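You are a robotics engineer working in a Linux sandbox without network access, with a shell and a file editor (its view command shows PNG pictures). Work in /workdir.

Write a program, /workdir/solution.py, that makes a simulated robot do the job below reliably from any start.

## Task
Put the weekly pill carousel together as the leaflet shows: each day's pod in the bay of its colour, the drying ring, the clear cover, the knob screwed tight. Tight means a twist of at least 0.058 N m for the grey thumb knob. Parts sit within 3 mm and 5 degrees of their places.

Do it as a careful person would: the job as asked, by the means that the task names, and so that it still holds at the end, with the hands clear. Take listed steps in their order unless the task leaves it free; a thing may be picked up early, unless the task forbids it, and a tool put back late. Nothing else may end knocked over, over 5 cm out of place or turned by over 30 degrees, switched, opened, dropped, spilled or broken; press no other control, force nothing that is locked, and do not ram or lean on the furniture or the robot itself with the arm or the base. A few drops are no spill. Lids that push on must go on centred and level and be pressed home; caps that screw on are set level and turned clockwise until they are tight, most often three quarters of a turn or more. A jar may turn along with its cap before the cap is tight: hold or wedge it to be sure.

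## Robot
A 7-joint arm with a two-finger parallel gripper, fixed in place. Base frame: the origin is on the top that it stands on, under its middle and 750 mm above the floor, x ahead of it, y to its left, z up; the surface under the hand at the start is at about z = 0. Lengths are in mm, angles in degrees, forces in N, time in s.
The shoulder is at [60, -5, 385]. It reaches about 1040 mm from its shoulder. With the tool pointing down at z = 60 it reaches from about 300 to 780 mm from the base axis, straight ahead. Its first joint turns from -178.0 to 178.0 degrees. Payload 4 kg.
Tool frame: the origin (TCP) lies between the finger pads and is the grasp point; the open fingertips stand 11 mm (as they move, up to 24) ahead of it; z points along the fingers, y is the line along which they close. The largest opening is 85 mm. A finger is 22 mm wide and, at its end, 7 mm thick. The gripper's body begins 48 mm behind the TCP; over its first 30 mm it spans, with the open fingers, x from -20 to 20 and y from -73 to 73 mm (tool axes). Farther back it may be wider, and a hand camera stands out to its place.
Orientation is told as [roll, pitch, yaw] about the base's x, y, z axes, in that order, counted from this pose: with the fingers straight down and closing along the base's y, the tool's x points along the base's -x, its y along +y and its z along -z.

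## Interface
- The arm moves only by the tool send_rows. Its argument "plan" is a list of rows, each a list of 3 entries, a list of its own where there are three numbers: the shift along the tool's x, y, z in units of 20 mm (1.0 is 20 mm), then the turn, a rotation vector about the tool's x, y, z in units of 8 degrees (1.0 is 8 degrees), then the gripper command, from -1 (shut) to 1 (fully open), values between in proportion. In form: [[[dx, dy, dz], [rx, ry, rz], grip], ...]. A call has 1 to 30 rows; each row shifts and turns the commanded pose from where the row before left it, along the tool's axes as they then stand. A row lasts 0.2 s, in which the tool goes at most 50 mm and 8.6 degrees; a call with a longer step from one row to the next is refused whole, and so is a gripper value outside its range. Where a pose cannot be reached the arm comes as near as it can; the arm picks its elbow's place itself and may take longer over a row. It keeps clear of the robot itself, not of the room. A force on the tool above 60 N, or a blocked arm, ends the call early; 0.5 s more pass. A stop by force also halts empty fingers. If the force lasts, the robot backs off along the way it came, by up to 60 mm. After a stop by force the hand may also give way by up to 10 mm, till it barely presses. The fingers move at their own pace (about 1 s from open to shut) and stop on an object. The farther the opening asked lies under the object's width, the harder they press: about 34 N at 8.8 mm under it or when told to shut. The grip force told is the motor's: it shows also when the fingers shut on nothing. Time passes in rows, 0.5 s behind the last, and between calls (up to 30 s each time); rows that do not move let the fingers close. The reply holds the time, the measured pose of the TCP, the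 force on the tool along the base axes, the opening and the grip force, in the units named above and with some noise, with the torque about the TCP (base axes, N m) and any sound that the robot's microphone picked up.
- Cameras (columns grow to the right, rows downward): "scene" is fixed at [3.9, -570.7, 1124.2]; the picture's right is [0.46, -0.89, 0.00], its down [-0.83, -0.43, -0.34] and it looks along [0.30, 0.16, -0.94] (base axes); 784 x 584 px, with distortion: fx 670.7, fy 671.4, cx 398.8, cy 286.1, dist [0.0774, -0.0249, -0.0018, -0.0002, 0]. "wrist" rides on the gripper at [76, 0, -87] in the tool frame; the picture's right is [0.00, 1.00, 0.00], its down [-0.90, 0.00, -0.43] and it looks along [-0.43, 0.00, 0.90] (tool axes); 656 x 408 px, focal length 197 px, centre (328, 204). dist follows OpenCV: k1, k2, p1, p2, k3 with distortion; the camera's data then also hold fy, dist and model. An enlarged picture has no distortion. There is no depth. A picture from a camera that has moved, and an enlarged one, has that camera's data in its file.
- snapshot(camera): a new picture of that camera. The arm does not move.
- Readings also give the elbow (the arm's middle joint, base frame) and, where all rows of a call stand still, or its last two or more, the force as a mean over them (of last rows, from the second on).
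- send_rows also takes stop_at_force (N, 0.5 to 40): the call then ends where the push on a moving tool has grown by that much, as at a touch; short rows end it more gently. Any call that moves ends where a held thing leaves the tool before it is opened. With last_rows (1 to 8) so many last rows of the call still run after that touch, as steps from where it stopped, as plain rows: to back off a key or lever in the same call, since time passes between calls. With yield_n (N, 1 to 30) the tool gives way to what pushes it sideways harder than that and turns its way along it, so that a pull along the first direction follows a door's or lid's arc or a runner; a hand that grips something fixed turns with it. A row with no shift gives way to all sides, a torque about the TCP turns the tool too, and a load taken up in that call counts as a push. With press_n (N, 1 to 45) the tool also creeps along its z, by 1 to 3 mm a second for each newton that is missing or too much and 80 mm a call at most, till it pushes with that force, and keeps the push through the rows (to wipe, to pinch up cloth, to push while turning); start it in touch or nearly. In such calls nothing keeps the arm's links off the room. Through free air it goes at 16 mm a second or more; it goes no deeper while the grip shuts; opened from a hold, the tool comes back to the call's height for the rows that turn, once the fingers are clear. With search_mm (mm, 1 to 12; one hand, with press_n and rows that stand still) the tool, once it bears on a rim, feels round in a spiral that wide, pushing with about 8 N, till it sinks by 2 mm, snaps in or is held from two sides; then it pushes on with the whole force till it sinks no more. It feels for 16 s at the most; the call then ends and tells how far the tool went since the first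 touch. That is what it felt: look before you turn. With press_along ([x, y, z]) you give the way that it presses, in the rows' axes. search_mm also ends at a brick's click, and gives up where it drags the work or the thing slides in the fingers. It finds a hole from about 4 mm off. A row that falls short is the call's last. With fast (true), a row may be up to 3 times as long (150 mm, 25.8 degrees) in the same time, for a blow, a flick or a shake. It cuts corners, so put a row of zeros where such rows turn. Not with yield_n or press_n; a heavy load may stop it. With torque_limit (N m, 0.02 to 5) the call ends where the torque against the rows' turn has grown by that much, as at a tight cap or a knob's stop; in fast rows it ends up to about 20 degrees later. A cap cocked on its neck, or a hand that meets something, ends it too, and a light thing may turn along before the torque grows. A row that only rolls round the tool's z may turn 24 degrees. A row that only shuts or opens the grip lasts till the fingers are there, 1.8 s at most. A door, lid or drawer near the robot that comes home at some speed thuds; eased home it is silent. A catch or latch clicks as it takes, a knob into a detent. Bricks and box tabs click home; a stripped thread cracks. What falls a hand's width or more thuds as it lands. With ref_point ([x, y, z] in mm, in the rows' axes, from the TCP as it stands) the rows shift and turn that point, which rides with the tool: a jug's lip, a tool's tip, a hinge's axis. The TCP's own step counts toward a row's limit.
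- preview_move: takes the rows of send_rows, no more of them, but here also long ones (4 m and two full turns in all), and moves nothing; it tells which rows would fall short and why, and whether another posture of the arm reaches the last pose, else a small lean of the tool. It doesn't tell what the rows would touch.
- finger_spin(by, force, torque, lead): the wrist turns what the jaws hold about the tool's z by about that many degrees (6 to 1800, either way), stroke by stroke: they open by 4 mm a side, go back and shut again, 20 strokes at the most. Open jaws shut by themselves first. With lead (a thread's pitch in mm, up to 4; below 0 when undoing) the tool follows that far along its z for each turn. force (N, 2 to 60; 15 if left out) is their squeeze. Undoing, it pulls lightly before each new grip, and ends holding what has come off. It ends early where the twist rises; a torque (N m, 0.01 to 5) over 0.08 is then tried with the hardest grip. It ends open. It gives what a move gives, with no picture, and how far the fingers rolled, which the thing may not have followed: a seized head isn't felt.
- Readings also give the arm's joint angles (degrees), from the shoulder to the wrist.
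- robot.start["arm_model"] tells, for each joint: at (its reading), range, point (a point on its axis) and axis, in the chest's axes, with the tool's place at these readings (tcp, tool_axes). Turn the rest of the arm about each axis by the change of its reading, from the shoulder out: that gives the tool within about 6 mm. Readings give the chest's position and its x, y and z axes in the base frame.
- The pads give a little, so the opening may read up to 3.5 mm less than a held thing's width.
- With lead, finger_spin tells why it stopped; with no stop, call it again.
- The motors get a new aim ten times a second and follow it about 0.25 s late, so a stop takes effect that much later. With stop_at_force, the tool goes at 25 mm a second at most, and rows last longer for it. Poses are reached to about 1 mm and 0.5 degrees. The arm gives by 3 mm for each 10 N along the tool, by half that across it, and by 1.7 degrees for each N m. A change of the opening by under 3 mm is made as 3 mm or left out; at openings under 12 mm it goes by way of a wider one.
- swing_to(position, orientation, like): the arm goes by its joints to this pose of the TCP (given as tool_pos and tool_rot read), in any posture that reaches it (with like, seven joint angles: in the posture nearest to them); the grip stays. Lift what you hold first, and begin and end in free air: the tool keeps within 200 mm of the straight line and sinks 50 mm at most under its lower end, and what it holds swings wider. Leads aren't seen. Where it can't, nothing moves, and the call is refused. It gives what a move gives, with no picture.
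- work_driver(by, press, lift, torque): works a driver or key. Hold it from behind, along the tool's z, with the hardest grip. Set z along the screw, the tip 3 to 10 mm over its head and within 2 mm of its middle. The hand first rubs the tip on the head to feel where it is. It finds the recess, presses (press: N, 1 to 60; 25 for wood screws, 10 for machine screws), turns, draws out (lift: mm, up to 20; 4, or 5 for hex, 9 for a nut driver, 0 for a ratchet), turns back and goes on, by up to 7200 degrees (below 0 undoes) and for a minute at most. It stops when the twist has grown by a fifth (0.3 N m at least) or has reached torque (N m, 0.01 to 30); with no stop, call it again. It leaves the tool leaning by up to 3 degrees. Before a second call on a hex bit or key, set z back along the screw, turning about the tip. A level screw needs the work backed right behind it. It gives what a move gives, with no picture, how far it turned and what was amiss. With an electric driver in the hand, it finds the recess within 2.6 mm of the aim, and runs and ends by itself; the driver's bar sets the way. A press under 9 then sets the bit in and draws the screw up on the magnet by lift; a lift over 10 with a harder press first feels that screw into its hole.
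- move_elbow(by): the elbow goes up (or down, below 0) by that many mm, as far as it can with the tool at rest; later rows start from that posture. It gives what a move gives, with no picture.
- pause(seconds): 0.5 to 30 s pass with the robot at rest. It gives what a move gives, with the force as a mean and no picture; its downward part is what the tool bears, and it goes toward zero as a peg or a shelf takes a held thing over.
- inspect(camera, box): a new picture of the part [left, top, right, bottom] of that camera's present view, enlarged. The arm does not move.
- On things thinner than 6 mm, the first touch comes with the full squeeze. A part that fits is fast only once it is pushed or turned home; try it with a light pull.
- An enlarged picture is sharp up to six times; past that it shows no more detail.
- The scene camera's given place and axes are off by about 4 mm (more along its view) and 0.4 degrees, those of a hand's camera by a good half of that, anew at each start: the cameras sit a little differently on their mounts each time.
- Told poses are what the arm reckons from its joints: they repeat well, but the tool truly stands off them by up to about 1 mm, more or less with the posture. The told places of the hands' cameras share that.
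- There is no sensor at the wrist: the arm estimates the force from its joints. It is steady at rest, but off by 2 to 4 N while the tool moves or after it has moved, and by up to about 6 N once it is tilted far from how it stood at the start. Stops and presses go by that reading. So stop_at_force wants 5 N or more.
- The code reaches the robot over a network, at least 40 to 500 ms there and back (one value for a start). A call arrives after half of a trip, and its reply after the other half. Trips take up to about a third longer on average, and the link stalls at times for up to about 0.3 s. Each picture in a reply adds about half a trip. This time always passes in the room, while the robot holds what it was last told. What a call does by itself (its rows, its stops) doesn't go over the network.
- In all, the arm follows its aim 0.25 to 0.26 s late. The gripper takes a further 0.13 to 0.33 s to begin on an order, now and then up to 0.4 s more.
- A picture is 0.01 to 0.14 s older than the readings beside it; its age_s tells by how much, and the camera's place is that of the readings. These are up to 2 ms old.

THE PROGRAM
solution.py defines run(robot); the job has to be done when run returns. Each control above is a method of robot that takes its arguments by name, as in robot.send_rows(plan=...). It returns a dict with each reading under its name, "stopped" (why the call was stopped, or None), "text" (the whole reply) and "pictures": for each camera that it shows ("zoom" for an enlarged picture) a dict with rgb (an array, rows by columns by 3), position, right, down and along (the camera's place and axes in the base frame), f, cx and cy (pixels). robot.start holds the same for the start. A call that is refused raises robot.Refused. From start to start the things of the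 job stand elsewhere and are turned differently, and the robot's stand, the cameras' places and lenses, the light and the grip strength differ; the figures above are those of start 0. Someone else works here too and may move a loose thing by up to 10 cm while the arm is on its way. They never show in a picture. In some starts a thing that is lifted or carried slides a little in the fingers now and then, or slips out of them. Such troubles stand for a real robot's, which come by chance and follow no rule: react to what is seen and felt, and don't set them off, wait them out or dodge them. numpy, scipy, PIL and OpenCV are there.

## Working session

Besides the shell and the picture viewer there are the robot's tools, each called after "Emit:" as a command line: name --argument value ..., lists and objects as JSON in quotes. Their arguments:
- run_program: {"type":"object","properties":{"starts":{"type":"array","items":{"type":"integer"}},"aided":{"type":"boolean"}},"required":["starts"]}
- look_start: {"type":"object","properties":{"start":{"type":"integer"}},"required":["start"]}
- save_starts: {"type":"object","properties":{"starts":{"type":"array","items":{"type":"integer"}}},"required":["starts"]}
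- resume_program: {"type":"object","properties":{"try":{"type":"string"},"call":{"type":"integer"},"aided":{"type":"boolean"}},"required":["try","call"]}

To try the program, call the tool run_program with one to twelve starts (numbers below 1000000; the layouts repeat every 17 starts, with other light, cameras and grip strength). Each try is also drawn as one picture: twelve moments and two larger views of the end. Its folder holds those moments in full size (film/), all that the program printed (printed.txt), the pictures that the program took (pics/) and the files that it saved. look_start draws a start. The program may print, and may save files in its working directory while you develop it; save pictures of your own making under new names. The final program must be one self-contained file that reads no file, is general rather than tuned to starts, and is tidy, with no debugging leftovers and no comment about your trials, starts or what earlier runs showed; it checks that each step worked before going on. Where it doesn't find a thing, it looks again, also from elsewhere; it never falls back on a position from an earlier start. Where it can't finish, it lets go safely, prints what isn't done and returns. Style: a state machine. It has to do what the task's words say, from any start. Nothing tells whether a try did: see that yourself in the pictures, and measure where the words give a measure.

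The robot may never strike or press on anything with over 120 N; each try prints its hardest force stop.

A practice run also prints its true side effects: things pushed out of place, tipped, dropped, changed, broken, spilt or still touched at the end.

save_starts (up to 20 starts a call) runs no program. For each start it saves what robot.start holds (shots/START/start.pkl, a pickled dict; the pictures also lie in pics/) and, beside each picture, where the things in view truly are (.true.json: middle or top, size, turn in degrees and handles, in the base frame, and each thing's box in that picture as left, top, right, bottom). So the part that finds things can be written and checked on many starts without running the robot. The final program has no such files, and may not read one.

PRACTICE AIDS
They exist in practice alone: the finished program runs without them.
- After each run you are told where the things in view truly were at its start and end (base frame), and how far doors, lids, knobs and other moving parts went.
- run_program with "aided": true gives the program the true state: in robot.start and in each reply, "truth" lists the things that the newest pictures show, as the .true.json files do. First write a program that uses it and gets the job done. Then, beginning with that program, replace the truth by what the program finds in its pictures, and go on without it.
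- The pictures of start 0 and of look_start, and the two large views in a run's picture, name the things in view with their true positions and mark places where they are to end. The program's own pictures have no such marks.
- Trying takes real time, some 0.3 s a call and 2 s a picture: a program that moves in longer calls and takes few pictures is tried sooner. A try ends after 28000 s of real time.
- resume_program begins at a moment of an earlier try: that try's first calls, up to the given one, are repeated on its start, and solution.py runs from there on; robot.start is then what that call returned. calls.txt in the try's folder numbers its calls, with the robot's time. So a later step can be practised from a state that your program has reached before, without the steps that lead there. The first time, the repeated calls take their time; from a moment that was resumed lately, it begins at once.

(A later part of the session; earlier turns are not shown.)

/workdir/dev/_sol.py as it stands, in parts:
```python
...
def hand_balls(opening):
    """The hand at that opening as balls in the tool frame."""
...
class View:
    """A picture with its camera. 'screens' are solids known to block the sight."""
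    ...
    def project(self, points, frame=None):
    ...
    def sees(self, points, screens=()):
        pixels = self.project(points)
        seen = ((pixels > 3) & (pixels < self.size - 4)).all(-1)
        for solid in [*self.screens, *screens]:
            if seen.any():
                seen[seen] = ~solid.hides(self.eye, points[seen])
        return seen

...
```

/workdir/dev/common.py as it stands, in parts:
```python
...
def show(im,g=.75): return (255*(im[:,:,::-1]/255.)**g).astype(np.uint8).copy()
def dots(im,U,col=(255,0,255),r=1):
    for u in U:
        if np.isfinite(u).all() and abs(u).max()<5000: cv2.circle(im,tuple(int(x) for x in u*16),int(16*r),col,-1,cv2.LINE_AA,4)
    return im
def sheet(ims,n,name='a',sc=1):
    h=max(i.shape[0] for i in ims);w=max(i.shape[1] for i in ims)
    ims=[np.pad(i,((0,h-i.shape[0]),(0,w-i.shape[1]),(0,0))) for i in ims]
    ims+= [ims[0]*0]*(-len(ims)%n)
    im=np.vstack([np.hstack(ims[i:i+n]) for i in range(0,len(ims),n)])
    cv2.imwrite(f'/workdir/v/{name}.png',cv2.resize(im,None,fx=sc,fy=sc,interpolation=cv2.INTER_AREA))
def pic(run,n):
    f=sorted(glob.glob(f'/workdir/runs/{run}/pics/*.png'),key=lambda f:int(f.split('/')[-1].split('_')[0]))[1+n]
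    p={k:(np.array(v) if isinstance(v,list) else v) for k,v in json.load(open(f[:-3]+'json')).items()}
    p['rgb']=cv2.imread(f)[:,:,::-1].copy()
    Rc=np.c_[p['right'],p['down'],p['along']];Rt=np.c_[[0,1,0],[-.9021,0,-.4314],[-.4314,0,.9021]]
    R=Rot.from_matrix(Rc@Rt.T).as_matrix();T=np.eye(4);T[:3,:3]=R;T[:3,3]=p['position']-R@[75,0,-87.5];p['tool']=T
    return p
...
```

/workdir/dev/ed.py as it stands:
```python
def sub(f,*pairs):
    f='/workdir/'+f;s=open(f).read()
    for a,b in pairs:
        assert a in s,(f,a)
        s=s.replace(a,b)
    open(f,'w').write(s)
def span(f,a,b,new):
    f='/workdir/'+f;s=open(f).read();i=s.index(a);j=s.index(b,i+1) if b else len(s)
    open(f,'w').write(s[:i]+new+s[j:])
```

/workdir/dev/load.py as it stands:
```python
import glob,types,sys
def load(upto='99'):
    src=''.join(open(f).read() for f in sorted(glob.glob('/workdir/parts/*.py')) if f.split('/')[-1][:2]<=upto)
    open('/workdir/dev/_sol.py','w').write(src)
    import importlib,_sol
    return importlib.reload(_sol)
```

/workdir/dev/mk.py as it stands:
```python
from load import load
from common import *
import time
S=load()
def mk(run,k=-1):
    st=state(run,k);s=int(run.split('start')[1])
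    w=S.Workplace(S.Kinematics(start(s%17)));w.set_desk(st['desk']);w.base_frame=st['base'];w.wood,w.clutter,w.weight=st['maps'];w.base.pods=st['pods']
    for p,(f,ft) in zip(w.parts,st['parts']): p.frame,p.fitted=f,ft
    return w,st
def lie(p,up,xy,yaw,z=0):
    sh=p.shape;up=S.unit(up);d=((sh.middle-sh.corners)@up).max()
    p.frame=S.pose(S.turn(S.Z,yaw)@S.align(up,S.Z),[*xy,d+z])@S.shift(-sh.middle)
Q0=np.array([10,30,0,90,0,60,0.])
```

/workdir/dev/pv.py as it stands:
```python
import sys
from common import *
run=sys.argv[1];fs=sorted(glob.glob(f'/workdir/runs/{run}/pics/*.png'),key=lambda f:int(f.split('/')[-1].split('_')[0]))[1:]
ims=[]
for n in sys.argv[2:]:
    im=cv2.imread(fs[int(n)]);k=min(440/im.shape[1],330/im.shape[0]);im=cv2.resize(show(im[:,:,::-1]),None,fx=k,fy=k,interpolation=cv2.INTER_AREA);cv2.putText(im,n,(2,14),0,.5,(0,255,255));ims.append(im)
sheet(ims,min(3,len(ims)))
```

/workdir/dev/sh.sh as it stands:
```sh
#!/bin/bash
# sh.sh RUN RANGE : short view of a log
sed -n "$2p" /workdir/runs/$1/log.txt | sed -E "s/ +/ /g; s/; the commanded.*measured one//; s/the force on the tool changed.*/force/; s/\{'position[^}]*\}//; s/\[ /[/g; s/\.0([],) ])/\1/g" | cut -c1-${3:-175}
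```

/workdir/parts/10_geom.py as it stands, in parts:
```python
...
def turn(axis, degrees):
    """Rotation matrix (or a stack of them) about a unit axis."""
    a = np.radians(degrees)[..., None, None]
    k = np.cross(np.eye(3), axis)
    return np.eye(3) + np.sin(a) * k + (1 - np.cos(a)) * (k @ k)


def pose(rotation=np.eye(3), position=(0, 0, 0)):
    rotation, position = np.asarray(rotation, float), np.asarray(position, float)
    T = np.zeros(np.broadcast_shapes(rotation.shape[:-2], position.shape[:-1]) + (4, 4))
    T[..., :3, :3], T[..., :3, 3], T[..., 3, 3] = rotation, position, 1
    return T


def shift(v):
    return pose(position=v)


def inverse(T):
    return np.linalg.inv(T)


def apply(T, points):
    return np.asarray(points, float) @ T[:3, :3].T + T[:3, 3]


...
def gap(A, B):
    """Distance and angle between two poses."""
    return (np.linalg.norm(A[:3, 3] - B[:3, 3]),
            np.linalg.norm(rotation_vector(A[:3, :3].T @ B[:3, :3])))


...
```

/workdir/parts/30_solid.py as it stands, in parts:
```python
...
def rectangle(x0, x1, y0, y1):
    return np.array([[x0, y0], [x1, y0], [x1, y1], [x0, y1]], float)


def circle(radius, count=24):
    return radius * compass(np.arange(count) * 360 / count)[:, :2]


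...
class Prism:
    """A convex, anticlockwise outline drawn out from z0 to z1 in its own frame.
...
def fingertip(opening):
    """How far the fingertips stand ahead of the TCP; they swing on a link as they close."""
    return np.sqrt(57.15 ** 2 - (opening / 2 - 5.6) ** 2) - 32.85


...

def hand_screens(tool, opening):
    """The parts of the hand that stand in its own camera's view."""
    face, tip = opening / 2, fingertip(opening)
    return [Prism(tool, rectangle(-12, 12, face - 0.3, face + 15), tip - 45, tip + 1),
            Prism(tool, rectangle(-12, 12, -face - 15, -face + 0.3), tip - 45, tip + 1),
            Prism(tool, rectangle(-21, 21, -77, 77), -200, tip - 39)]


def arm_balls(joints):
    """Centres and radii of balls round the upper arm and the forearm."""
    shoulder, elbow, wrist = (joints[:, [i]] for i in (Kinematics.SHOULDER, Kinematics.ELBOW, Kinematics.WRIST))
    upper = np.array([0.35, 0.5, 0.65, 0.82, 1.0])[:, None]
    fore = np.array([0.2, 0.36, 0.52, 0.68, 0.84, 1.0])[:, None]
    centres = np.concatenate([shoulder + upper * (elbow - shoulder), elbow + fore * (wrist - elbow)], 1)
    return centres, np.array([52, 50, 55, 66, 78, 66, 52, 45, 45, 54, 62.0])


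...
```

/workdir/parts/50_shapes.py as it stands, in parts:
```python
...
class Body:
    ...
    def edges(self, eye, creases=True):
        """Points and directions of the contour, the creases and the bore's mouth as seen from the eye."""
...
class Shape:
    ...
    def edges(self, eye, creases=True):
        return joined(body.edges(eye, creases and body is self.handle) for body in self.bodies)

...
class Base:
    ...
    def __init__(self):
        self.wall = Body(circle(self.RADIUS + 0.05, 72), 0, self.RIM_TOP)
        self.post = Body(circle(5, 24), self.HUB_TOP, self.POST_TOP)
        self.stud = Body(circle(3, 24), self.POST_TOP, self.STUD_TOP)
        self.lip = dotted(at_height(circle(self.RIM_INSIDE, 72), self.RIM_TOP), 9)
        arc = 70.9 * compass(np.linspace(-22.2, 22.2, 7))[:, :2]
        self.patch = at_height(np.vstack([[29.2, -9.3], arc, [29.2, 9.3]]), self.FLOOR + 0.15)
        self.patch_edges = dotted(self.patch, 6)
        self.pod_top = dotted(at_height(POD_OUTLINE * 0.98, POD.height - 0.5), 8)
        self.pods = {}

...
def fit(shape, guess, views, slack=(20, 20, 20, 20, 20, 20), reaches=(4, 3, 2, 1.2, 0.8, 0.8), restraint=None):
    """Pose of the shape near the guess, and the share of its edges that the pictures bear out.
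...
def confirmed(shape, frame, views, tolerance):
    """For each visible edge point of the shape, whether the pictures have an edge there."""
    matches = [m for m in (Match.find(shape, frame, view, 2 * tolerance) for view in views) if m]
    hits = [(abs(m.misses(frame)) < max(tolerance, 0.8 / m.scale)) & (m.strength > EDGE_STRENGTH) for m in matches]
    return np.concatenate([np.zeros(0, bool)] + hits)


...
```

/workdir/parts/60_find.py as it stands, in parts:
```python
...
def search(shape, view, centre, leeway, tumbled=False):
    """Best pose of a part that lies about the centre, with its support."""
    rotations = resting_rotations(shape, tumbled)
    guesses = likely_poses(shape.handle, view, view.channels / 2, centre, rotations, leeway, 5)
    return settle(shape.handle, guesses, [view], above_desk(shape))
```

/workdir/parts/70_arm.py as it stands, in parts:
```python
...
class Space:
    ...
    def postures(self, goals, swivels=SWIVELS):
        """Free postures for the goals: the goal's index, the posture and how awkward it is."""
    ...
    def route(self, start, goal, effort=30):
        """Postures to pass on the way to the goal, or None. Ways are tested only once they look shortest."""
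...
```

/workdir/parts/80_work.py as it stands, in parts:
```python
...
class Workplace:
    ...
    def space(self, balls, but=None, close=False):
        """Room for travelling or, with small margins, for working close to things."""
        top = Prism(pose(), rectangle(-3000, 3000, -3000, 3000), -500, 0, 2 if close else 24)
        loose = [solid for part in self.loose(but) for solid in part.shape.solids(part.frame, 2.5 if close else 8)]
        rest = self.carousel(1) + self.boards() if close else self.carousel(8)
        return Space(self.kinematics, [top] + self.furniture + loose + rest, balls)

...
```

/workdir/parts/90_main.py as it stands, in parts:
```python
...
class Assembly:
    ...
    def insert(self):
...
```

```bash
cd /workdir; cat dev/lg.py | head -40; n=$(grep -n "approach the cover" runs/021_start121/log.txt | head -1 | cut -d: -f1); dev/sh.sh 021_start121 "$n,$((n+42))" 170
```

```text
import sys,re
# condensed log: one line per part with the states, plus anything unusual
for run in sys.argv[1:]:
    print('==',run);cur=None;line='';last=None
    for n,l in enumerate(open(f'/workdir/runs/{run}/log.txt'),1):
        m=re.match(r"\[(\d+)s cpu(\d+) #(\d+)\] (\w+) (.*) w",l)
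        if m:
            if m[5]!=cur:
                if line: print(line)
                cur=m[5];line=f"L{n} {m[1]}s cpu{m[2]} #{m[3]} {cur[:10]}:"
            line+=' '+{'measure':'m','approach':'a','grasp':'g','carry':'c','line_up':'l','insert':'i','check':'k','next_part':'','screw':'s','start_thread':'','leave_knob':'','tighten':'T'}.get(m[4],m[4].upper());continue
        odd=any(k in l for k in ('False','FAILED','REFUSED','Traceback','Error','base None','in_place None','sound','heard')) and 'asmFalse' not in l
        if 'STOP' in l and 'STOP None' not in l: odd=True
        e=re.search(r"ERR\[([^\]]*)\]",l)
        if e and ('measure' in l or 'in_hand' in l) and max(abs(float(x)) for x in e[1].split())>1.8: odd=True
        if e and max(abs(float(x)) for x in e[1].split())>8: odd=True
        q=re.search(r" q(\d\.\d\d)/",l)
        if q and float(q[1])<.72 and not any(k in l for k in('examine','desk')): odd=True
        h=re.search(r"hold w(\S+) asm\w+ tilt(\d+) open(\S+) cost(\d+)",l)
        if h: line+=f"(t{h[2]},c{h[4]})"
        if odd and (cnt:=globals().get("cnt",0)*(last==cur)+1)>0 and [last:=cur] and cnt<9: print(f"   L{n}",re.sub(r' +',' ',l.strip())[:210])
    print(line)
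[860s cpu136 #472] approach the cover w85.1 f0.0
 confirm True q0.85/1 pic276
 hold w32 asmTrue tilt44 open54 cost62 q[-33. 69. 1. 57. 35. 16. -49.]
[869s cpu137 #476] grasp the cover w54.3 f0.1
 #477 send_rows {'stop_at_force': 8.0} pos[753.9, -515.4, 60.8] F[-1.1, -0.6, 0.3] M[0, -0.18, 0.24] w54.3 STOP None
 confirm True q0.88/1 pic278
 #481 send_rows {} pos[754, -515.4, 88] F[-0.6, -0.9, -1] M[0, -0.28, 0.17] w28.8 STOP stopped in row 5: the held thing left the tool
[878s cpu137 #481] carry the cover w28.8 f0.2
[878s cpu137 #481] lost the cover w28.8 f0.2
[880s cpu137 #482] measure the cover w28.8 f0.0
[883s cpu137 #483] find_again the cover w85.1 f0.1
 examine [769.4 -526.3 25. ] -> the cover c[765.2 -521.6 24.8] yaw-2 tilt4.3 ERR[1.2 -0.6 -3.2] tyaw-41 ttilt4 0.83 q0.83/5 pic280
 examine [824.7 -442.9 25. ] -> None 0.00 q0.43/5 pic281
[886s cpu139 #487] measure the cover w85.1 f0.1
 examine [765.1 -522.7 39.3] -> the cover c[764.7 -521.5 26.3] yaw2 tilt3.7 ERR[0.7 -0.5 -1.7] tyaw-41 ttilt4 0.88 q0.88/4 pic283
 examine [764.6 -522.5 40.8] -> the cover c[765.6 -521.5 26.7] yaw-7 tilt3.7 ERR[1.6 -0.5 -1.3] tyaw-41 ttilt4 0.98 q0.98/4 pic285
 measure True c[764.1 -521.2 27.7] yaw5 tilt3.7 ERR[0.1 -0.2 -0.3] tyaw-41 ttilt4 q0.94/1 pic285
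[900s cpu141 #494] approach the cover w85.1 f0.0
 confirm True q0.91/1 pic287
 hold w32 asmTrue tilt57 open54 cost69 q[-36. 69. -1. 73. -8. -17. 3.]
[909s cpu142 #498] grasp the cover w54.3 f0.0
 #499 send_rows {'stop_at_force': 8.0} pos[753.7, -514.8, 58.7] F[-1.5, -1.9, -0.9] M[0.08, -0.17, 0.48] w54.3 STOP None
 confirm True q0.89/1 pic289
[920s cpu142 #503] carry the cover w30.4 f19.1
 in_hand True c[764.9 -520.3 76.5] yaw5 tilt3.7 ERR[0.9 -0.3 -0.5] tyaw-41 ttilt4 hold[-9.7 9.6 54.6] 56.7 q0.89/1 pic291
[926s cpu142 #507] line_up the cover w30.4 f18.8
 in_hand True c[644.1 -142.1 129.2] yaw27 tilt0.6 ERR[1.1 -0.1 -0.8] tyaw-19 ttilt0 hold[-9.7 10.3 53.7] 57.1 q0.86/2 pic293
 base None q0.40/2 pic294 true[644, -143]-48.0
[930s cpu143 #511] recover_base the cover w30.4 f18.5
 base (array([644.2, -143.1, 0.6]), -48.3) q0.95/2 pic296 true[644, -143]-48.0
[939s cpu144 #516] carry the cover w30.4 f19.4
 in_hand True c[536. -82.8 212.6] yaw32 tilt56.4 ERR[-0. 0.2 -1.4] tyaw-30 ttilt57 hold[-9.9 9.8 54.4] 56.6 q0.89/1 pic298
[952s cpu144 #521] line_up the cover w30.4 f19.5
 in_hand True c[644. -142.4 129.1] yaw26 tilt0.2 ERR[1. -0.4 0.1] tyaw-19 ttilt0 hold[-9.6 9.3 53.8] 56.7 q0.85/2 pic300
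 base None q0.44/2 pic301 true[644, -143]-48.0
[956s cpu145 #525] recover_base the cover w30.4 f18.7
 base (array([644.5, -143. , 0.8]), -48.3) q0.95/2 pic303 true[644, -143]-48.0
[965s cpu146 #530] carry the cover w30.4 f18.9
 in_hand True c[536.3 -83.2 213. ] yaw32 tilt56.7 ERR[0.3 0.8 -1. ] tyaw-30 ttilt57 hold[-9.8 9.8 54.2] 56.7 q0.90/1 pic305
[977s cpu146 #535] line_up the cover w30.4 f19.2
 in_hand True c[644.4 -142.2 129.1] yaw27 tilt0.4 ERR[1.4 -0.2 0.1] tyaw-19 ttilt0 hold[-10. 10.1 53.1] 57 q0.89/1 pic307
 base None q0.36/2 pic308 true[644, -143]-48.0
[981s cpu147 #539] recover_base the cover w30.4 f19.0
```

```bash
cd /workdir; n=$(grep -n "approach the cover" runs/021_start109/log.txt | head -1 | cut -d: -f1); dev/sh.sh 021_start109 "$n,$((n+14))" 170; grep -A3 "line_up the cover" runs/02[01]*/log.txt | grep " base " | sed -E 's/.*runs\/([0-9]+_start[0-9]+).* (q[0-9.]+)\/[0-9]+ (pic[0-9]+).*/\1 \2 \3/' | awk '!s[$1]++'; grep -A2 "approach the cover" runs/02[01]*/log.txt | grep " hold" | awk '{print $1,$4,$5}'
```

```text
[668s cpu103 #395] approach the cover w85.2 f0.0
 confirm True q0.88/1 pic234
 hold w32 asmTrue tilt57 open54 cost76 q[-14. 81. 9. 43. 71. 17. -93.]
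[681s cpu104 #400] grasp the cover w54.4 f0.0
 #401 send_rows {'stop_at_force': 8.0} pos[919.5, -388.2, 62.2] F[1, 2.4, 0.4] M[-0.38, 0.17, -0.08] w54.4 STOP None
 confirm True q0.89/1 pic236
[691s cpu104 #405] carry the cover w31.6 f17.3
 in_hand True c[930.4 -397.5 80.7] yaw3 tilt0.1 ERR[0.4 -0.5 -0.3] tyaw-161 ttilt0 hold[-10.5 10. 54. ] 56.8 q0.89/1 pic238
[703s cpu105 #409] line_up the cover w31.6 f17.0
 in_hand True c[634.3 -130.9 128.7] yaw28 tilt0.3 ERR[0.3 0.1 -0.3] tyaw-136 ttilt0 hold[-10.2 10.5 53.9] 56.7 q0.85/2 pic240
 base None q0.24/2 pic241 true[634, -131]-47.0
[707s cpu106 #413] recover_base the cover w31.6 f17.4
 base (array([634.1, -130.4, 0.8]), -46.8) q0.94/2 pic243 true[634, -131]-47.0
[717s cpu107 #418] carry the cover w31.6 f17.2
 in_hand True c[511.8 -135.1 211.9] yaw63 tilt56.4 ERR[-0.2 -0.1 -0.1] tyaw-105 ttilt56 hold[-10.5 10.6 54.3] 56.7 q0.89/1 pic245
020_start102 q0.52 pic234
020_start105 q0.92 pic244
020_start106 q0.87 pic235
021_start107 q0.99 pic221
021_start108 q0.95 pic243
021_start109 q0.24 pic241
021_start111 q0.95 pic238
021_start112 q0.99 pic237
021_start115 q0.99 pic240
021_start116 q0.97 pic248
021_start117 q0.99 pic255
021_start118 q0.91 pic244
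021_start121 q0.40 pic294
runs/020_start102/log.txt- asmTrue tilt30
runs/020_start102/log.txt- asmTrue tilt15
runs/020_start102/log.txt- asmTrue tilt15
runs/020_start105/log.txt- asmTrue tilt57
runs/020_start106/log.txt- asmTrue tilt57
runs/021_start107/log.txt- asmTrue tilt15
runs/021_start108/log.txt- asmTrue tilt0
runs/021_start109/log.txt- asmTrue tilt57
runs/021_start111/log.txt- asmTrue tilt44
runs/021_start112/log.txt- asmTrue tilt30
runs/021_start115/log.txt- asmTrue tilt30
runs/021_start116/log.txt- asmTrue tilt15
runs/021_start117/log.txt- asmTrue tilt30
runs/021_start118/log.txt- asmTrue tilt44
runs/021_start121/log.txt- asmTrue tilt44
runs/021_start121/log.txt- asmTrue tilt57
```

```bash
cd /workdir/dev; python3 pv.py 021_start121 292 293 294
```

```text
(no output)
```

View /workdir/v/a.png

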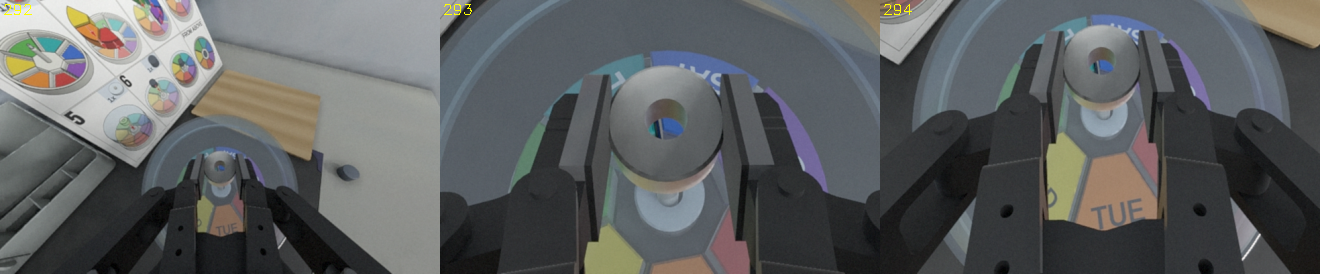

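```bash
cd /workdir/dev; cat > /tmp/e.py <<'EOF'
from ed import *
span('parts/30_solid.py','def hand_screens','def arm_balls','''def hand_screens(tool, opening):
    """The parts of the hand that stand in its own camera's view: the palm, the fingers and their links."""
    face, tip = opening / 2, fingertip(opening)
    links = np.array([[4, -80], [77, -80], [77, tip - 39], [face - 1, tip - 39]])
    screens = [Prism(tool, rectangle(-21, 21, -77, 77), -200, -46)]
    for side in (tool, tool @ pose(turn(Z, 180.0))):
        screens += [Prism(side, rectangle(-12, 12, face - 0.3, face + 15), tip - 45, tip + 1),
                    Prism(side @ pose(np.column_stack([Y, Z, X])), links, -21, 21)]
    return screens


''')
sub('parts/50_shapes.py',("POD.height - 0.5), 8)","POD.height - 0.5), 5)"))
EOF
python3 - <<'EOF'
import sys; sys.path.insert(0,'/workdir/dev'); exec(open('/tmp/e.py').read())
EOF
cat > t16.py <<'EOF'
from mk import *
ims=[]
for run,n,w in (('021_start121',294,30.4),('021_start109',241,31.6),('020_start105',244,31.5)):
    wk,st=mk(run);p=pic(run,n)
    tool=p['tool'];v=S.View(p,st['mount'],S.hand_screens(tool,w))
    hub=S.Prism(tool@S.shift([0,0,15]),S.circle(20),-18,18);v.screens.append(hub)
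    f=wk.base_frame
    f2=S.fit(wk.base,f,[v],(20,20,1,.1,.1,10),(2,2,1.5,1,1))[0]
    h=S.confirmed(wk.base,f2,[v],.8);print(f2[:3,3],h.sum(),len(h))
    P=S.apply(f2,wk.base.edges(S.apply(S.inverse(f2),v.eye))[0]);P=P[v.sees(P)]
    im=dots(show(p['rgb']),v.project(P),r=3);ims.append(cv2.resize(im,(440,int(440*im.shape[0]/im.shape[1]))))
sheet(ims,3)
EOF
python3 t16.py
```

```text
[ 644.33 -143.35   -0.06] 21 21
[ 633.78 -130.81   -0.13] 23 23
[ 663.09 -142.36    0.14] 40 40
```

View /workdir/v/a.png

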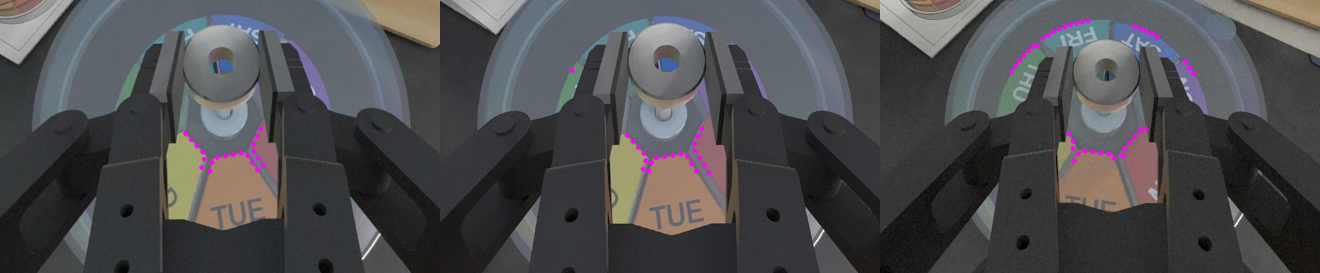

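```bash
cd /workdir; grep -n "ring" runs/021_start113/log.txt | cut -c1-170 | head -20; tail -3 runs/021_start113/log.txt
```

```text
16:    examine [ 187.7 -214.6   25. ] -> the drying ring c[ 165.5 -228.8   19.8] yaw-1 tilt0.0 ERR[ 1.5 -1.8 -1.2] tyaw62.0 ttilt0 0.95 q0.95/4 pic23
216:[484s cpu86 #353] measure the drying ring w84.7 f0.1
217:    examine [ 165.5 -228.8   19.8] -> the drying ring c[ 164.3 -227.8   21.2] yaw2 tilt0.1 ERR[ 0.3 -0.8  0.2] tyaw62.0 ttilt0 0.97 q0.97/1 pic210
227:[490s cpu108 #357] find_again the drying ring w84.7 f0.1
228:    examine [ 159.8 -230.8   25. ] -> the drying ring c[ 164.1 -227.9   21.1] yaw1 tilt0.1 ERR[ 0.1 -0.9  0.1] tyaw62.0 ttilt0 0.90 q0.90/4 pic212
229:[513s cpu109 #360] measure the drying ring w84.7 f0.1
230:    examine [ 164.1 -227.9   21.1] -> the drying ring c[ 164.4 -228.    20.9] yaw0 tilt0.1 ERR[ 0.4 -1.  -0.1] tyaw62.0 ttilt0 0.93 q0.93/1 pic214
240:[518s cpu127 #364] find_again the drying ring w84.7 f0.1
241:    examine [ 163.8 -228.8   25. ] -> the drying ring c[ 164.6 -227.7   20.9] yaw0 tilt0.1 ERR[ 0.6 -0.7 -0.1] tyaw62.0 ttilt0 0.89 q0.89/4 pic216
242:[538s cpu128 #367] measure the drying ring w84.7 f0.0
243:    examine [ 164.6 -227.7   20.9] -> the drying ring c[ 164.5 -228.    21. ] yaw-0 tilt0.1 ERR[ 0.5 -1.  -0. ] tyaw62.0 ttilt0 0.92 q0.92/1 pic218
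253:[542s cpu144 #371] find_again the drying ring w84.7 f0.0
254:    examine [ 163.8 -230.8   25. ] -> the drying ring c[ 164.5 -227.8   21.3] yaw0 tilt0.2 ERR[ 0.5 -0.8  0.3] tyaw62.0 ttilt0 0.90 q0.90/4 pic220
255:[560s cpu146 #374] measure the drying ring w84.7 f0.0
256:    examine [ 164.5 -227.8   21.3] -> the drying ring c[ 164.3 -227.9   21. ] yaw-1 tilt0.1 ERR[ 0.3 -0.9  0. ] tyaw62.0 ttilt0 0.92 q0.92/1 pic222
266:[565s cpu171 #378] find_again the drying ring w84.7 f0.0
267:    examine [ 163.8 -228.8   25. ] -> the drying ring c[ 164.7 -227.5   21.3] yaw3 tilt0.2 ERR[ 0.7 -0.5  0.3] tyaw62.0 ttilt0 0.89 q0.89/4 pic224
268:[592s cpu173 #381] measure the drying ring w84.7 f0.0
269:    examine [ 164.7 -227.5   21.3] -> the drying ring c[ 164.5 -228.    21.1] yaw-2 tilt0.1 ERR[ 0.5 -1.   0.1] tyaw62.0 ttilt0 0.92 q0.92/1 pic226
279:[597s cpu195 #385] find_again the drying ring w84.7 f0.1
[784s cpu338 #434] find_again the drying ring w84.7 f0.0
    examine [ 163.8 -228.8   25. ] -> the drying ring c[ 164.5 -227.7   21.6] yaw-1 tilt0.2 ERR[ 0.5 -0.7  0.6] tyaw62.0 ttilt0 0.90 q0.90/4 pic256
[800s cpu339 #437] give_up the drying ring w84.7 f0.1
```

```bash
cd /workdir; dev/sh.sh 021_start113 '216,227' 200; sed -n '354,357p' runs/021_start113/calls.txt | cut -c1-300; cat parts/20_kin.py | sed -n 1,81p; grep -c "TRAVEL FAILED" runs/021*/log.txt; grep -c REFUSED runs/021*/log.txt
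```

```text
[484s cpu86 #353] measure the drying ring w84.7 f0.1
 examine [165.5 -228.8 19.8] -> the drying ring c[164.3 -227.8 21.2] yaw2 tilt0.1 ERR[0.3 -0.8 0.2] tyaw62 ttilt0 0.97 q0.97/1 pic210
 TRAVEL FAILED to [48.4 -259.2 101.6] [-112.8 43.1 0.1 127.3 -32.1 32.7 153. ]
 TRAVEL FAILED to [50.4 -220.8 109.9] [-115.2 40.8 0.1 134. -34. 29.2 128.1]
 TRAVEL FAILED to [90.5 -236.4 118.8] [-107.1 39.1 0.1 133.9 -39. 30.1 124.6]
 TRAVEL FAILED to [129.8 -253.6 117.2] [-99.3 39.6 0. 132.4 -44.4 30.1 91.8]
 TRAVEL FAILED to [132.3 -249.8 119. ] [-98.9 39.2 0.1 133.2 -45.1 29.9 122.2]
 TRAVEL FAILED to [98.9 -223.4 124.9] [-106.3 37.6 0.1 136.5 -41. 29.2 96. ]
 TRAVEL FAILED to [89.6 -252.8 115.3] [-106.4 40.2 0.1 131. -37.7 31.5 152.2]
 TRAVEL FAILED to [112.7 -217.1 132. ] [-103.9 36. 0.1 138.2 -43.1 29. 65.6]
 measure False c[164.3 -227.8 21.2] yaw2 tilt0.1 ERR[0.3 -0.8 0.2] tyaw62 ttilt0 q0.00/0 pic210
[490s cpu108 #357] find_again the drying ring w84.7 f0.1
354 485.9 s send_rows
355 489.6 s swing_to
356 489.7 s snapshot
357 490.1 s inspect
# ----------------------------------------------------------------------------
# Kinematics
# ----------------------------------------------------------------------------

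class Kinematics:
    """The seven-joint arm, worked out for many postures at once."""

    SHOULDER, ELBOW, WRIST = 1, 3, 5

    def __init__(self, start):
        model = start["arm_model"]
        chest = pose(np.transpose(start["chest axes"]), start["chest position"])
        points = apply(chest, model["point"] + [model["tcp"]])
        axes = unit(np.array(model["axis"] + model["tool_axes"]) @ chest[:3, :3].T)
        for i, reading in enumerate(model["at"]):
            back = turn(axes[i], -reading)
            points[i + 1:] = (points[i + 1:] - points[i]) @ back.T + points[i]
            axes[i + 1:] = axes[i + 1:] @ back.T
        self.points, self.axes = points, axes[:7]
        self.tool_axes = Rotation.from_matrix(axes[7:].T).as_matrix()
        self.low, self.high = np.transpose(model["range"])
        self.shoulder = np.array([*points[0, :2], points[1, 2]])
        self.upper, self.fore, self.hand = np.diff(points[[1, 3, 5, 7], 2])

    def forward(self, q):
        """Tool poses, joint points and joint axes for postures q (n x 7)."""
        q = np.atleast_2d(q)
        R = np.tile(np.eye(3), (len(q), 1, 1))
        points, axes = [np.tile(self.points[0], (len(q), 1))], []
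        for i in range(7):
            axes.append(R @ self.axes[i])
            R = R @ turn(self.axes[i], q[:, i])
            points.append(points[-1] + R @ (self.points[i + 1] - self.points[i]))
        return pose(R @ self.tool_axes, points[7]), np.stack(points[:7], 1), np.stack(axes, 1)

    def follow(self, q, goals, rounds=4):
        """Postures near q that reach the goals, and whether they do."""
        q = np.array(np.broadcast_to(q, (len(goals), 7)), float)
        for last in [False] * rounds + [True]:
            T, points, axes = self.forward(q)
            twist = 0.5 * np.cross(T[:, :3, :3], goals[:, :3, :3], axis=1).sum(2)
            error = np.hstack([goals[:, :3, 3] - T[:, :3, 3], 300 * twist])
            if last:
                break
            J = np.concatenate([np.cross(axes, T[:, None, :3, 3] - points), 300 * axes], 2)
            step = J @ np.linalg.solve(J.transpose(0, 2, 1) @ J + 30 * np.eye(6), error[..., None])
            q += np.clip(np.degrees(step[..., 0]), -20, 20)
        return q, (np.linalg.norm(error, axis=1) < 1.5) & (self.slack(q) > 0)

    def slack(self, q):
        """Degrees left to the nearest joint limit; a straight elbow counts as a limit."""
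        reserve = np.array([3, 3, 3, 10, 3, 3, 3])
        return np.minimum(q - self.low - reserve, self.high - 3 - q).min(-1)

    def solve(self, goals, swivel, flip):
        """Postures with the elbow swivelled from upright by that angle; flip picks the wrist's branch."""
        reach = goals[:, :3, 3] - self.hand * goals[:, :3, 2] - self.shoulder
        d = np.linalg.norm(reach, axis=1, keepdims=True)
        line = reach / d
        side = unit(np.cross(Z, line))
        s = np.radians(swivel)[:, None]
        ahead = np.clip((self.upper ** 2 - self.fore ** 2 + d ** 2) / (2 * d), 0, 0.998 * self.upper)
        upper = ahead * line + np.sqrt(self.upper ** 2 - ahead ** 2) * (
            np.cos(s) * np.cross(line, side) + np.sin(s) * side)
        q = np.zeros((len(goals), 7))
        R = np.tile(np.eye(3), (len(goals), 1, 1))
        for i, link in ((0, upper), (2, reach - upper), (4, goals[:, :3, 2])):
            local = np.einsum("nji,nj->ni", R, link)
            way = np.where(flip, -1, 1) if i == 4 else np.ones(len(goals))
            q[:, i] = heading(local * way[:, None]) * np.sign(self.axes[i, 2])
            q[:, i + 1] = angle_between(local, Z) * way
            R = R @ turn(self.axes[i], q[:, i]) @ turn(self.axes[i + 1], q[:, i + 1])
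        rest = R.transpose(0, 2, 1) @ goals[:, :3, :3] @ self.tool_axes.T
        q[:, 6] = heading(rest[:, :, 0]) * np.sign(self.axes[6, 2])
        hopeful = (d[:, 0] < self.upper + self.fore) & (self.slack(q) > -4)
        reached = np.zeros(len(goals), bool)
        if hopeful.any():
            q[hopeful], reached[hopeful] = self.follow(q[hopeful], goals[hopeful], 3)
        return q, reached


runs/021_start107/log.txt:2
runs/021_start108/log.txt:0
runs/021_start109/log.txt:0
runs/021_start111/log.txt:1
runs/021_start112/log.txt:0
runs/021_start113/log.txt:96
runs/021_start115/log.txt:0
runs/021_start116/log.txt:0
runs/021_start117/log.txt:0
runs/021_start118/log.txt:0
runs/021_start121/log.txt:1
runs/021_start107/log.txt:2
runs/021_start108/log.txt:0
runs/021_start109/log.txt:0
runs/021_start111/log.txt:1
runs/021_start112/log.txt:0
runs/021_start113/log.txt:0
runs/021_start115/log.txt:0
runs/021_start116/log.txt:0
runs/021_start117/log.txt:0
runs/021_start118/log.txt:0
runs/021_start121/log.txt:0
```

```bash
cd /workdir/dev; grep -h -A1 REFUSED ../runs/021*/log.txt | cut -c1-330; cat > t17.py <<'EOF'
from mk import *
w,st=mk('021_start113');p=pic('021_start113',209);T=p['tool'];print(T)
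sp=w.space(S.hand_balls(85))
i,q,a=sp.postures(T[None],[0,35,-35,75,-75]);print(q,a,sp.gap(q))
print(w.kinematics.low,w.kinematics.high)
g=np.array([-112.8,43.1,0.1,127.3,-32.1,32.7,153.]);print(sp.gap(g))
for s in q:
    for e in (20,80):
        t=time.time();r=sp.route(s,g,e);print(e,None if r is None else len(r),time.time()-t)
print(sp.gap(np.linspace(q[0],g,20)))
EOF
python3 t17.py
```

```text
    REFUSED swing_to it found no way there; nothing moved
    TRAVEL FAILED to [449.2 358.6 153.4] [ 55.1  75.7   0.   35.6  22.9 107.1  31.4]
    REFUSED swing_to it found no way there; nothing moved
    TRAVEL FAILED to [449.2 358.6 153.4] [ 60.5  76.1  20.6  36.2   6.2 105.4  38.4]
--
    REFUSED swing_to it found no way there; nothing moved
    TRAVEL FAILED to [497.5 354.7 141.2] [ 38.   58.   -0.1 133.    1.5 -70.2   0.5]
[[  -0.61    0.69   -0.38  200.4 ]
 [   0.78    0.6    -0.17 -202.93]
 [   0.11   -0.41   -0.91  116.01]
 [   0.      0.      0.      1.  ]]
[[ -30.08   39.47    0.07  134.78   45.74   28.54  114.98]
 [ -29.95   39.48    0.08  134.87 -134.25  -28.47  -65.17]
 [   4.42   49.12   49.19  136.1   -34.06   24.16 -160.4 ]
 [   4.48   49.2    49.15  136.    145.89  -24.23   19.52]
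 [  19.13   75.68   83.62  136.54  -65.91   57.08 -122.22]
 [  19.1    75.72   83.58  136.4   114.09  -57.13   57.67]] [17.48 35.45 36.62 58.68 64.31 73.53] [15. 15. 15. 15. 15. 15.]
[-175. -126. -175.    2. -175. -117. -175.] [175. 126. 175. 145. 175. 117. 175.]
[15.]
20 None 0.402022123336792
80 None 1.7790277004241943
20 None 0.5629720687866211
80 None 1.9038176536560059
20 None 0.41878557205200195
80 None 5.647047758102417
20 None 0.7903122901916504
80 None 6.956286668777466
20 None 0.39600658416748047
80 None 4.292873382568359
20 None 0.7664871215820312
80 None 6.056036472320557
[ 15.    15.    12.5   -6.34 -24.21 -40.99 -56.57 -70.82 -83.65 -90.13 -67.76 -44.55 -20.63   3.85  15.    15.    15.    15.    15.    15.  ]
```

```bash
cd /workdir; cat > dev/bm.py <<'EOF'
# where the base truly moved, with the states in between
import sys,re
for run in sys.argv[1:]:
    last=None;seq=[]
    for n,l in enumerate(open(f'/workdir/runs/{run}/log.txt'),1):
        m=re.match(r"\[(\d+)s cpu(\d+) #(\d+)\] (\w+) (.*) w",l)
        if m: seq.append(m[4]+':'+m[5][:7])
        t=re.search(r"true\[(-?\d+), (-?\d+)\](-?[\d.]+)",l)
        if t:
            v=[float(x) for x in t.groups()]
            if last and (max(abs(a-b) for a,b in zip(v,last))>1.5): print(run,'L',n,[a-b for a,b in zip(v,last)],seq[:1],seq[-2:])
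            last=v;seq=[]
EOF
python3 dev/bm.py $(ls runs | grep ^02[01]); n=$(grep -n "line_up the knob" runs/021_start116/log.txt | head -1 | cut -d: -f1); dev/sh.sh 021_start116 "$n,\$" 200
```

```text
[717s cpu121 #487] line_up the knob w30 f18.8
 in_hand True c[501.9 385.3 130.9] yaw8 tilt0.1 ERR[-1.1 0.3 -0.1] tyaw102 ttilt1 hold[0.1 0.3 26.4] 1.6 q0.93/1 pic279
 base (array([502.3, 383.7, -0.3]), 8.1) q0.96/4 pic280 true[502, 385]8.0
 in_hand True c[501.8 383.7 98.1] yaw8 tilt0.2 ERR[-1.2 -0.3 0.1] tyaw102 ttilt1 hold[0.9 0.3 26.9] 1.8 q0.96/1 pic282
 base (array([502.3, 383.8, -0.6]), 8.8) q0.97/4 pic283 true[502, 385]8.0
[720s cpu122 #494] insert the knob w30 f18.6
 #495 send_rows {'stop_at_force': 8.0} pos[503, 384.5, 105.4] F[0.5, -0.5, 0.4] M[0.04, 0.1, 0.08] w30 STOP stopped in row 12: force
 #496 send_rows {'press_n': 5, 'search_mm': 3} pos[502.3, 374.8, 103] F[4.6, 4.5, 5.7] M[-0.24, 0.13, -0.02] w29.6 STOP None
[737s cpu122 #496] start_thread the knob w29.6 f18.5
[737s cpu122 #496] screw the knob w29.6 f18.5
 #497 finger_spin {'by': 720, 'force': 20, 'torque': 0.07, 'lead': 1.0} pos[501.7, 375.5, 100.8] F[1.7, 0.3, 1] M[-0.04, 0.27, -0.05] w44.4 STOP None 720.0
[794s cpu122 #499] screw the knob w41.1 f0.2
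 #500 finger_spin {'by': 720, 'force': 20, 'torque': 0.07, 'lead': 1.0} pos[501.7, 374.8, 99.9] F[1.3, -1, 0.3] M[0.16, 0.24, -0.04] w44.4 STOP None 720.0
[856s cpu122 #502] screw the knob w41.1 f0.1
 #503 finger_spin {'by': 720, 'force': 20, 'torque': 0.07, 'lead': 1.0} pos[502, 374.6, 98.9] F[0.6, 0.4, 1] M[-0.1, 0.08, 0.04] w44.4 STOP None 720.0
[918s cpu122 #505] screw the knob w41.1 f0.0
 #506 finger_spin {'by': 720, 'force': 20, 'torque': 0.07, 'lead': 1.0} pos[502, 374.8, 101] F[1.6, 0.4, -1.9] M[-0.09, 0.22, -0.01] w44.4 STOP None 11.0
[933s cpu122 #508] tighten the knob w41.1 f0.2
 #509 finger_spin {'by': 15, 'force': 20, 'torque': 0.11, 'lead': 1.0} pos[501.8, 374.4, 100.2] F[0.9, 0.6, -1.3] M[-0.04, 0.11, 0.07] w44.4 STOP None 1.0
[946s cpu122 #509] leave_knob the knob w44.4 f0.0
[949s cpu122 #511] check the knob w36.3 f0.0
 base (array([502.7, 374.8, -1.7]), 9.1) q0.94/4 pic285 true[502, 375]5.0
 base (array([502.6, 374.6, -0.6]), 9.1) q0.94/4 pic288 true[502, 375]5.0
 seated True [-0.2 -0.4 -0.3] [-1.1 -0.1 -2.7] q0.93/1 pic289 [502, 375, 80] 0
[956s cpu123 #520] next_part the knob w85.1 f0.1
[956s cpu123 #520] stand_clear w85.1 f0.1
```

```bash
cd /workdir; sed -i 's/(-?\\d+), (-?\\d+)/(-?[\\d.]+), (-?[\\d.]+)/' dev/bm.py; python3 dev/bm.py $(ls runs | grep ^02[01]); for r in runs/02[01]*; do grep -B2 -A5 "insert the knob" $r/log.txt | grep -E "in_hand|send_rows|finger_spin| base " | sed -E "s/ +/ /g; s/in_hand True (c\[[^]]*\]).*(ERR\[[^]]*\]).*(hold\[[^]]*\]).*/\1\2\3/; s/base \(array\((\[[^]]*\]).*/b\1/; s/#[0-9]+ (send_rows \{'(.)|finger_spin).*(pos\[[^]]*\]).*STOP (....).*/\2\3\4/" | tr '\n' ' '; echo ${r#*start}; done
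```

```text
020_start102 L 247 [-2.0, 69.0, 1.0] ['next_part:the dry'] ['carry:the cov', 'line_up:the cov']
020_start102 L 249 [0.0, 3.0, 0.0] ['recover_base:the cov'] ['recover_base:the cov']
020_start105 L 300 [-2.0, -1.0, 0.0] ['insert:the kno'] ['leave_knob:the kno', 'check:the kno']
021_start107 L 279 [-3.0, -1.0, -1.0] ['insert:the kno'] ['leave_knob:the kno', 'check:the kno']
021_start108 L 316 [2.0, 5.0, -3.0] ['insert:the kno'] ['leave_knob:the kno', 'check:the kno']
021_start115 L 310 [-7.0, 5.0, -1.0] ['insert:the kno'] ['leave_knob:the kno', 'check:the kno']
021_start116 L 316 [0.0, -10.0, -3.0] ['insert:the kno'] ['leave_knob:the kno', 'check:the kno']
021_start118 L 5 [50.0, 42.0, -2.0] [] []
 c[ 392. -312.2 98.4]ERR[-0. 0.8 -0.6]hold[-0.6 -0.2 26.4]  b[ 392.2, -311.4, -0.9]  spos[391.5, -311.6, 103.1]stop  pos[391.5, -313.0, 100.8]None 102
104
 c[ 662.5 -143.4 98.2]ERR[ 0.5 -0.4 -0.8]hold[ 0.3 -0.3 28. ]  b[ 662.7, -143.2, -1.2]  spos[663.3, -142.9, 104.7]stop  ppos[661.1, -143.0, 104.6]stop  pos[661.2, -143.0, 102.7]None 105
 c[484.3 389.6 98. ]ERR[ 0.3 -0.4 -1. ]hold[ 1.1 0.8 27.7]  b[484.8, 389.6, -0.8]  spos[485.4, 390.4, 104.1]stop  pos[484.7, 390.0, 103.0]None 106
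 c[498.4 345.4 97.8]ERR[-0.6 0.4 0.8]hold[-0.2 -0.5 26.1]  b[497.6, 345.3, -0.2]  spos[498.1, 343.8, 104.2]stop  ppos[496.4, 343.4, 102.7]None  pos[496.0, 343.1, 102.0]None 107
 c[ 384.3 -405.2 96.9]ERR[ 0.3 0.8 -1.1]hold[-0.1 -0.3 26.8]  b[ 384.2, -405.5, -1.2]  spos[384.5, -405.5, 103.5]stop  ppos[387.2, -401.0, 102.7]None  pos[386.7, -401.4, 102.9]None 108
109
 c[507.6 364.3 97.3]ERR[-0.4 0.3 -0.7]hold[ 1. -0.7 27.1]  b[508.2, 363.8, -0.8]  spos[508.7, 364.3, 103.7]stop  pos[508.2, 364.4, 102.2]None 111
 c[529.8 346.2 98.9]ERR[-0.2 0.2 -1.1]hold[-0.5 -1.3 28.1]  b[529.9, 346. , -0.9]  spos[530.9, 345.1, 104.2]stop  pos[530.1, 345.0, 103.4]None 112
113
 c[ 351.3 -522.6 98.2]ERR[-0.7 -0.6 0.2]hold[-0.5 -0.9 27.5]  b[ 350.8, -522.9, -0.6]  spos[351.3, -523.4, 105.0]stop  ppos[343.9, -519.3, 104.3]None  pos[343.8, -518.3, 103.6]None 115
 c[501.8 383.7 98.1]ERR[-1.2 -0.3 0.1]hold[ 0.9 0.3 26.9]  b[502.3, 383.8, -0.6]  spos[503.0, 384.5, 105.4]stop  ppos[502.3, 374.8, 103.0]None  pos[501.7, 375.5, 100.8]None 116
 c[490.1 391.3 96.8]ERR[ 0.1 0.3 -1.2]hold[-0. -1.3 28.5]  b[491. , 391.3, -1.3]  spos[491.3, 391.0, 104.3]stop  pos[491.3, 391.6, 102.8]None 117
 c[ 411.5 -465.3 97.8]ERR[-0.5 0.7 -1.2]hold[-0.1 -1.8 28.5]  b[ 411.5, -464.7, -0.8]  spos[411.9, -465.6, 105.0]stop  pos[411.2, -464.9, 103.3]None 118
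121
```

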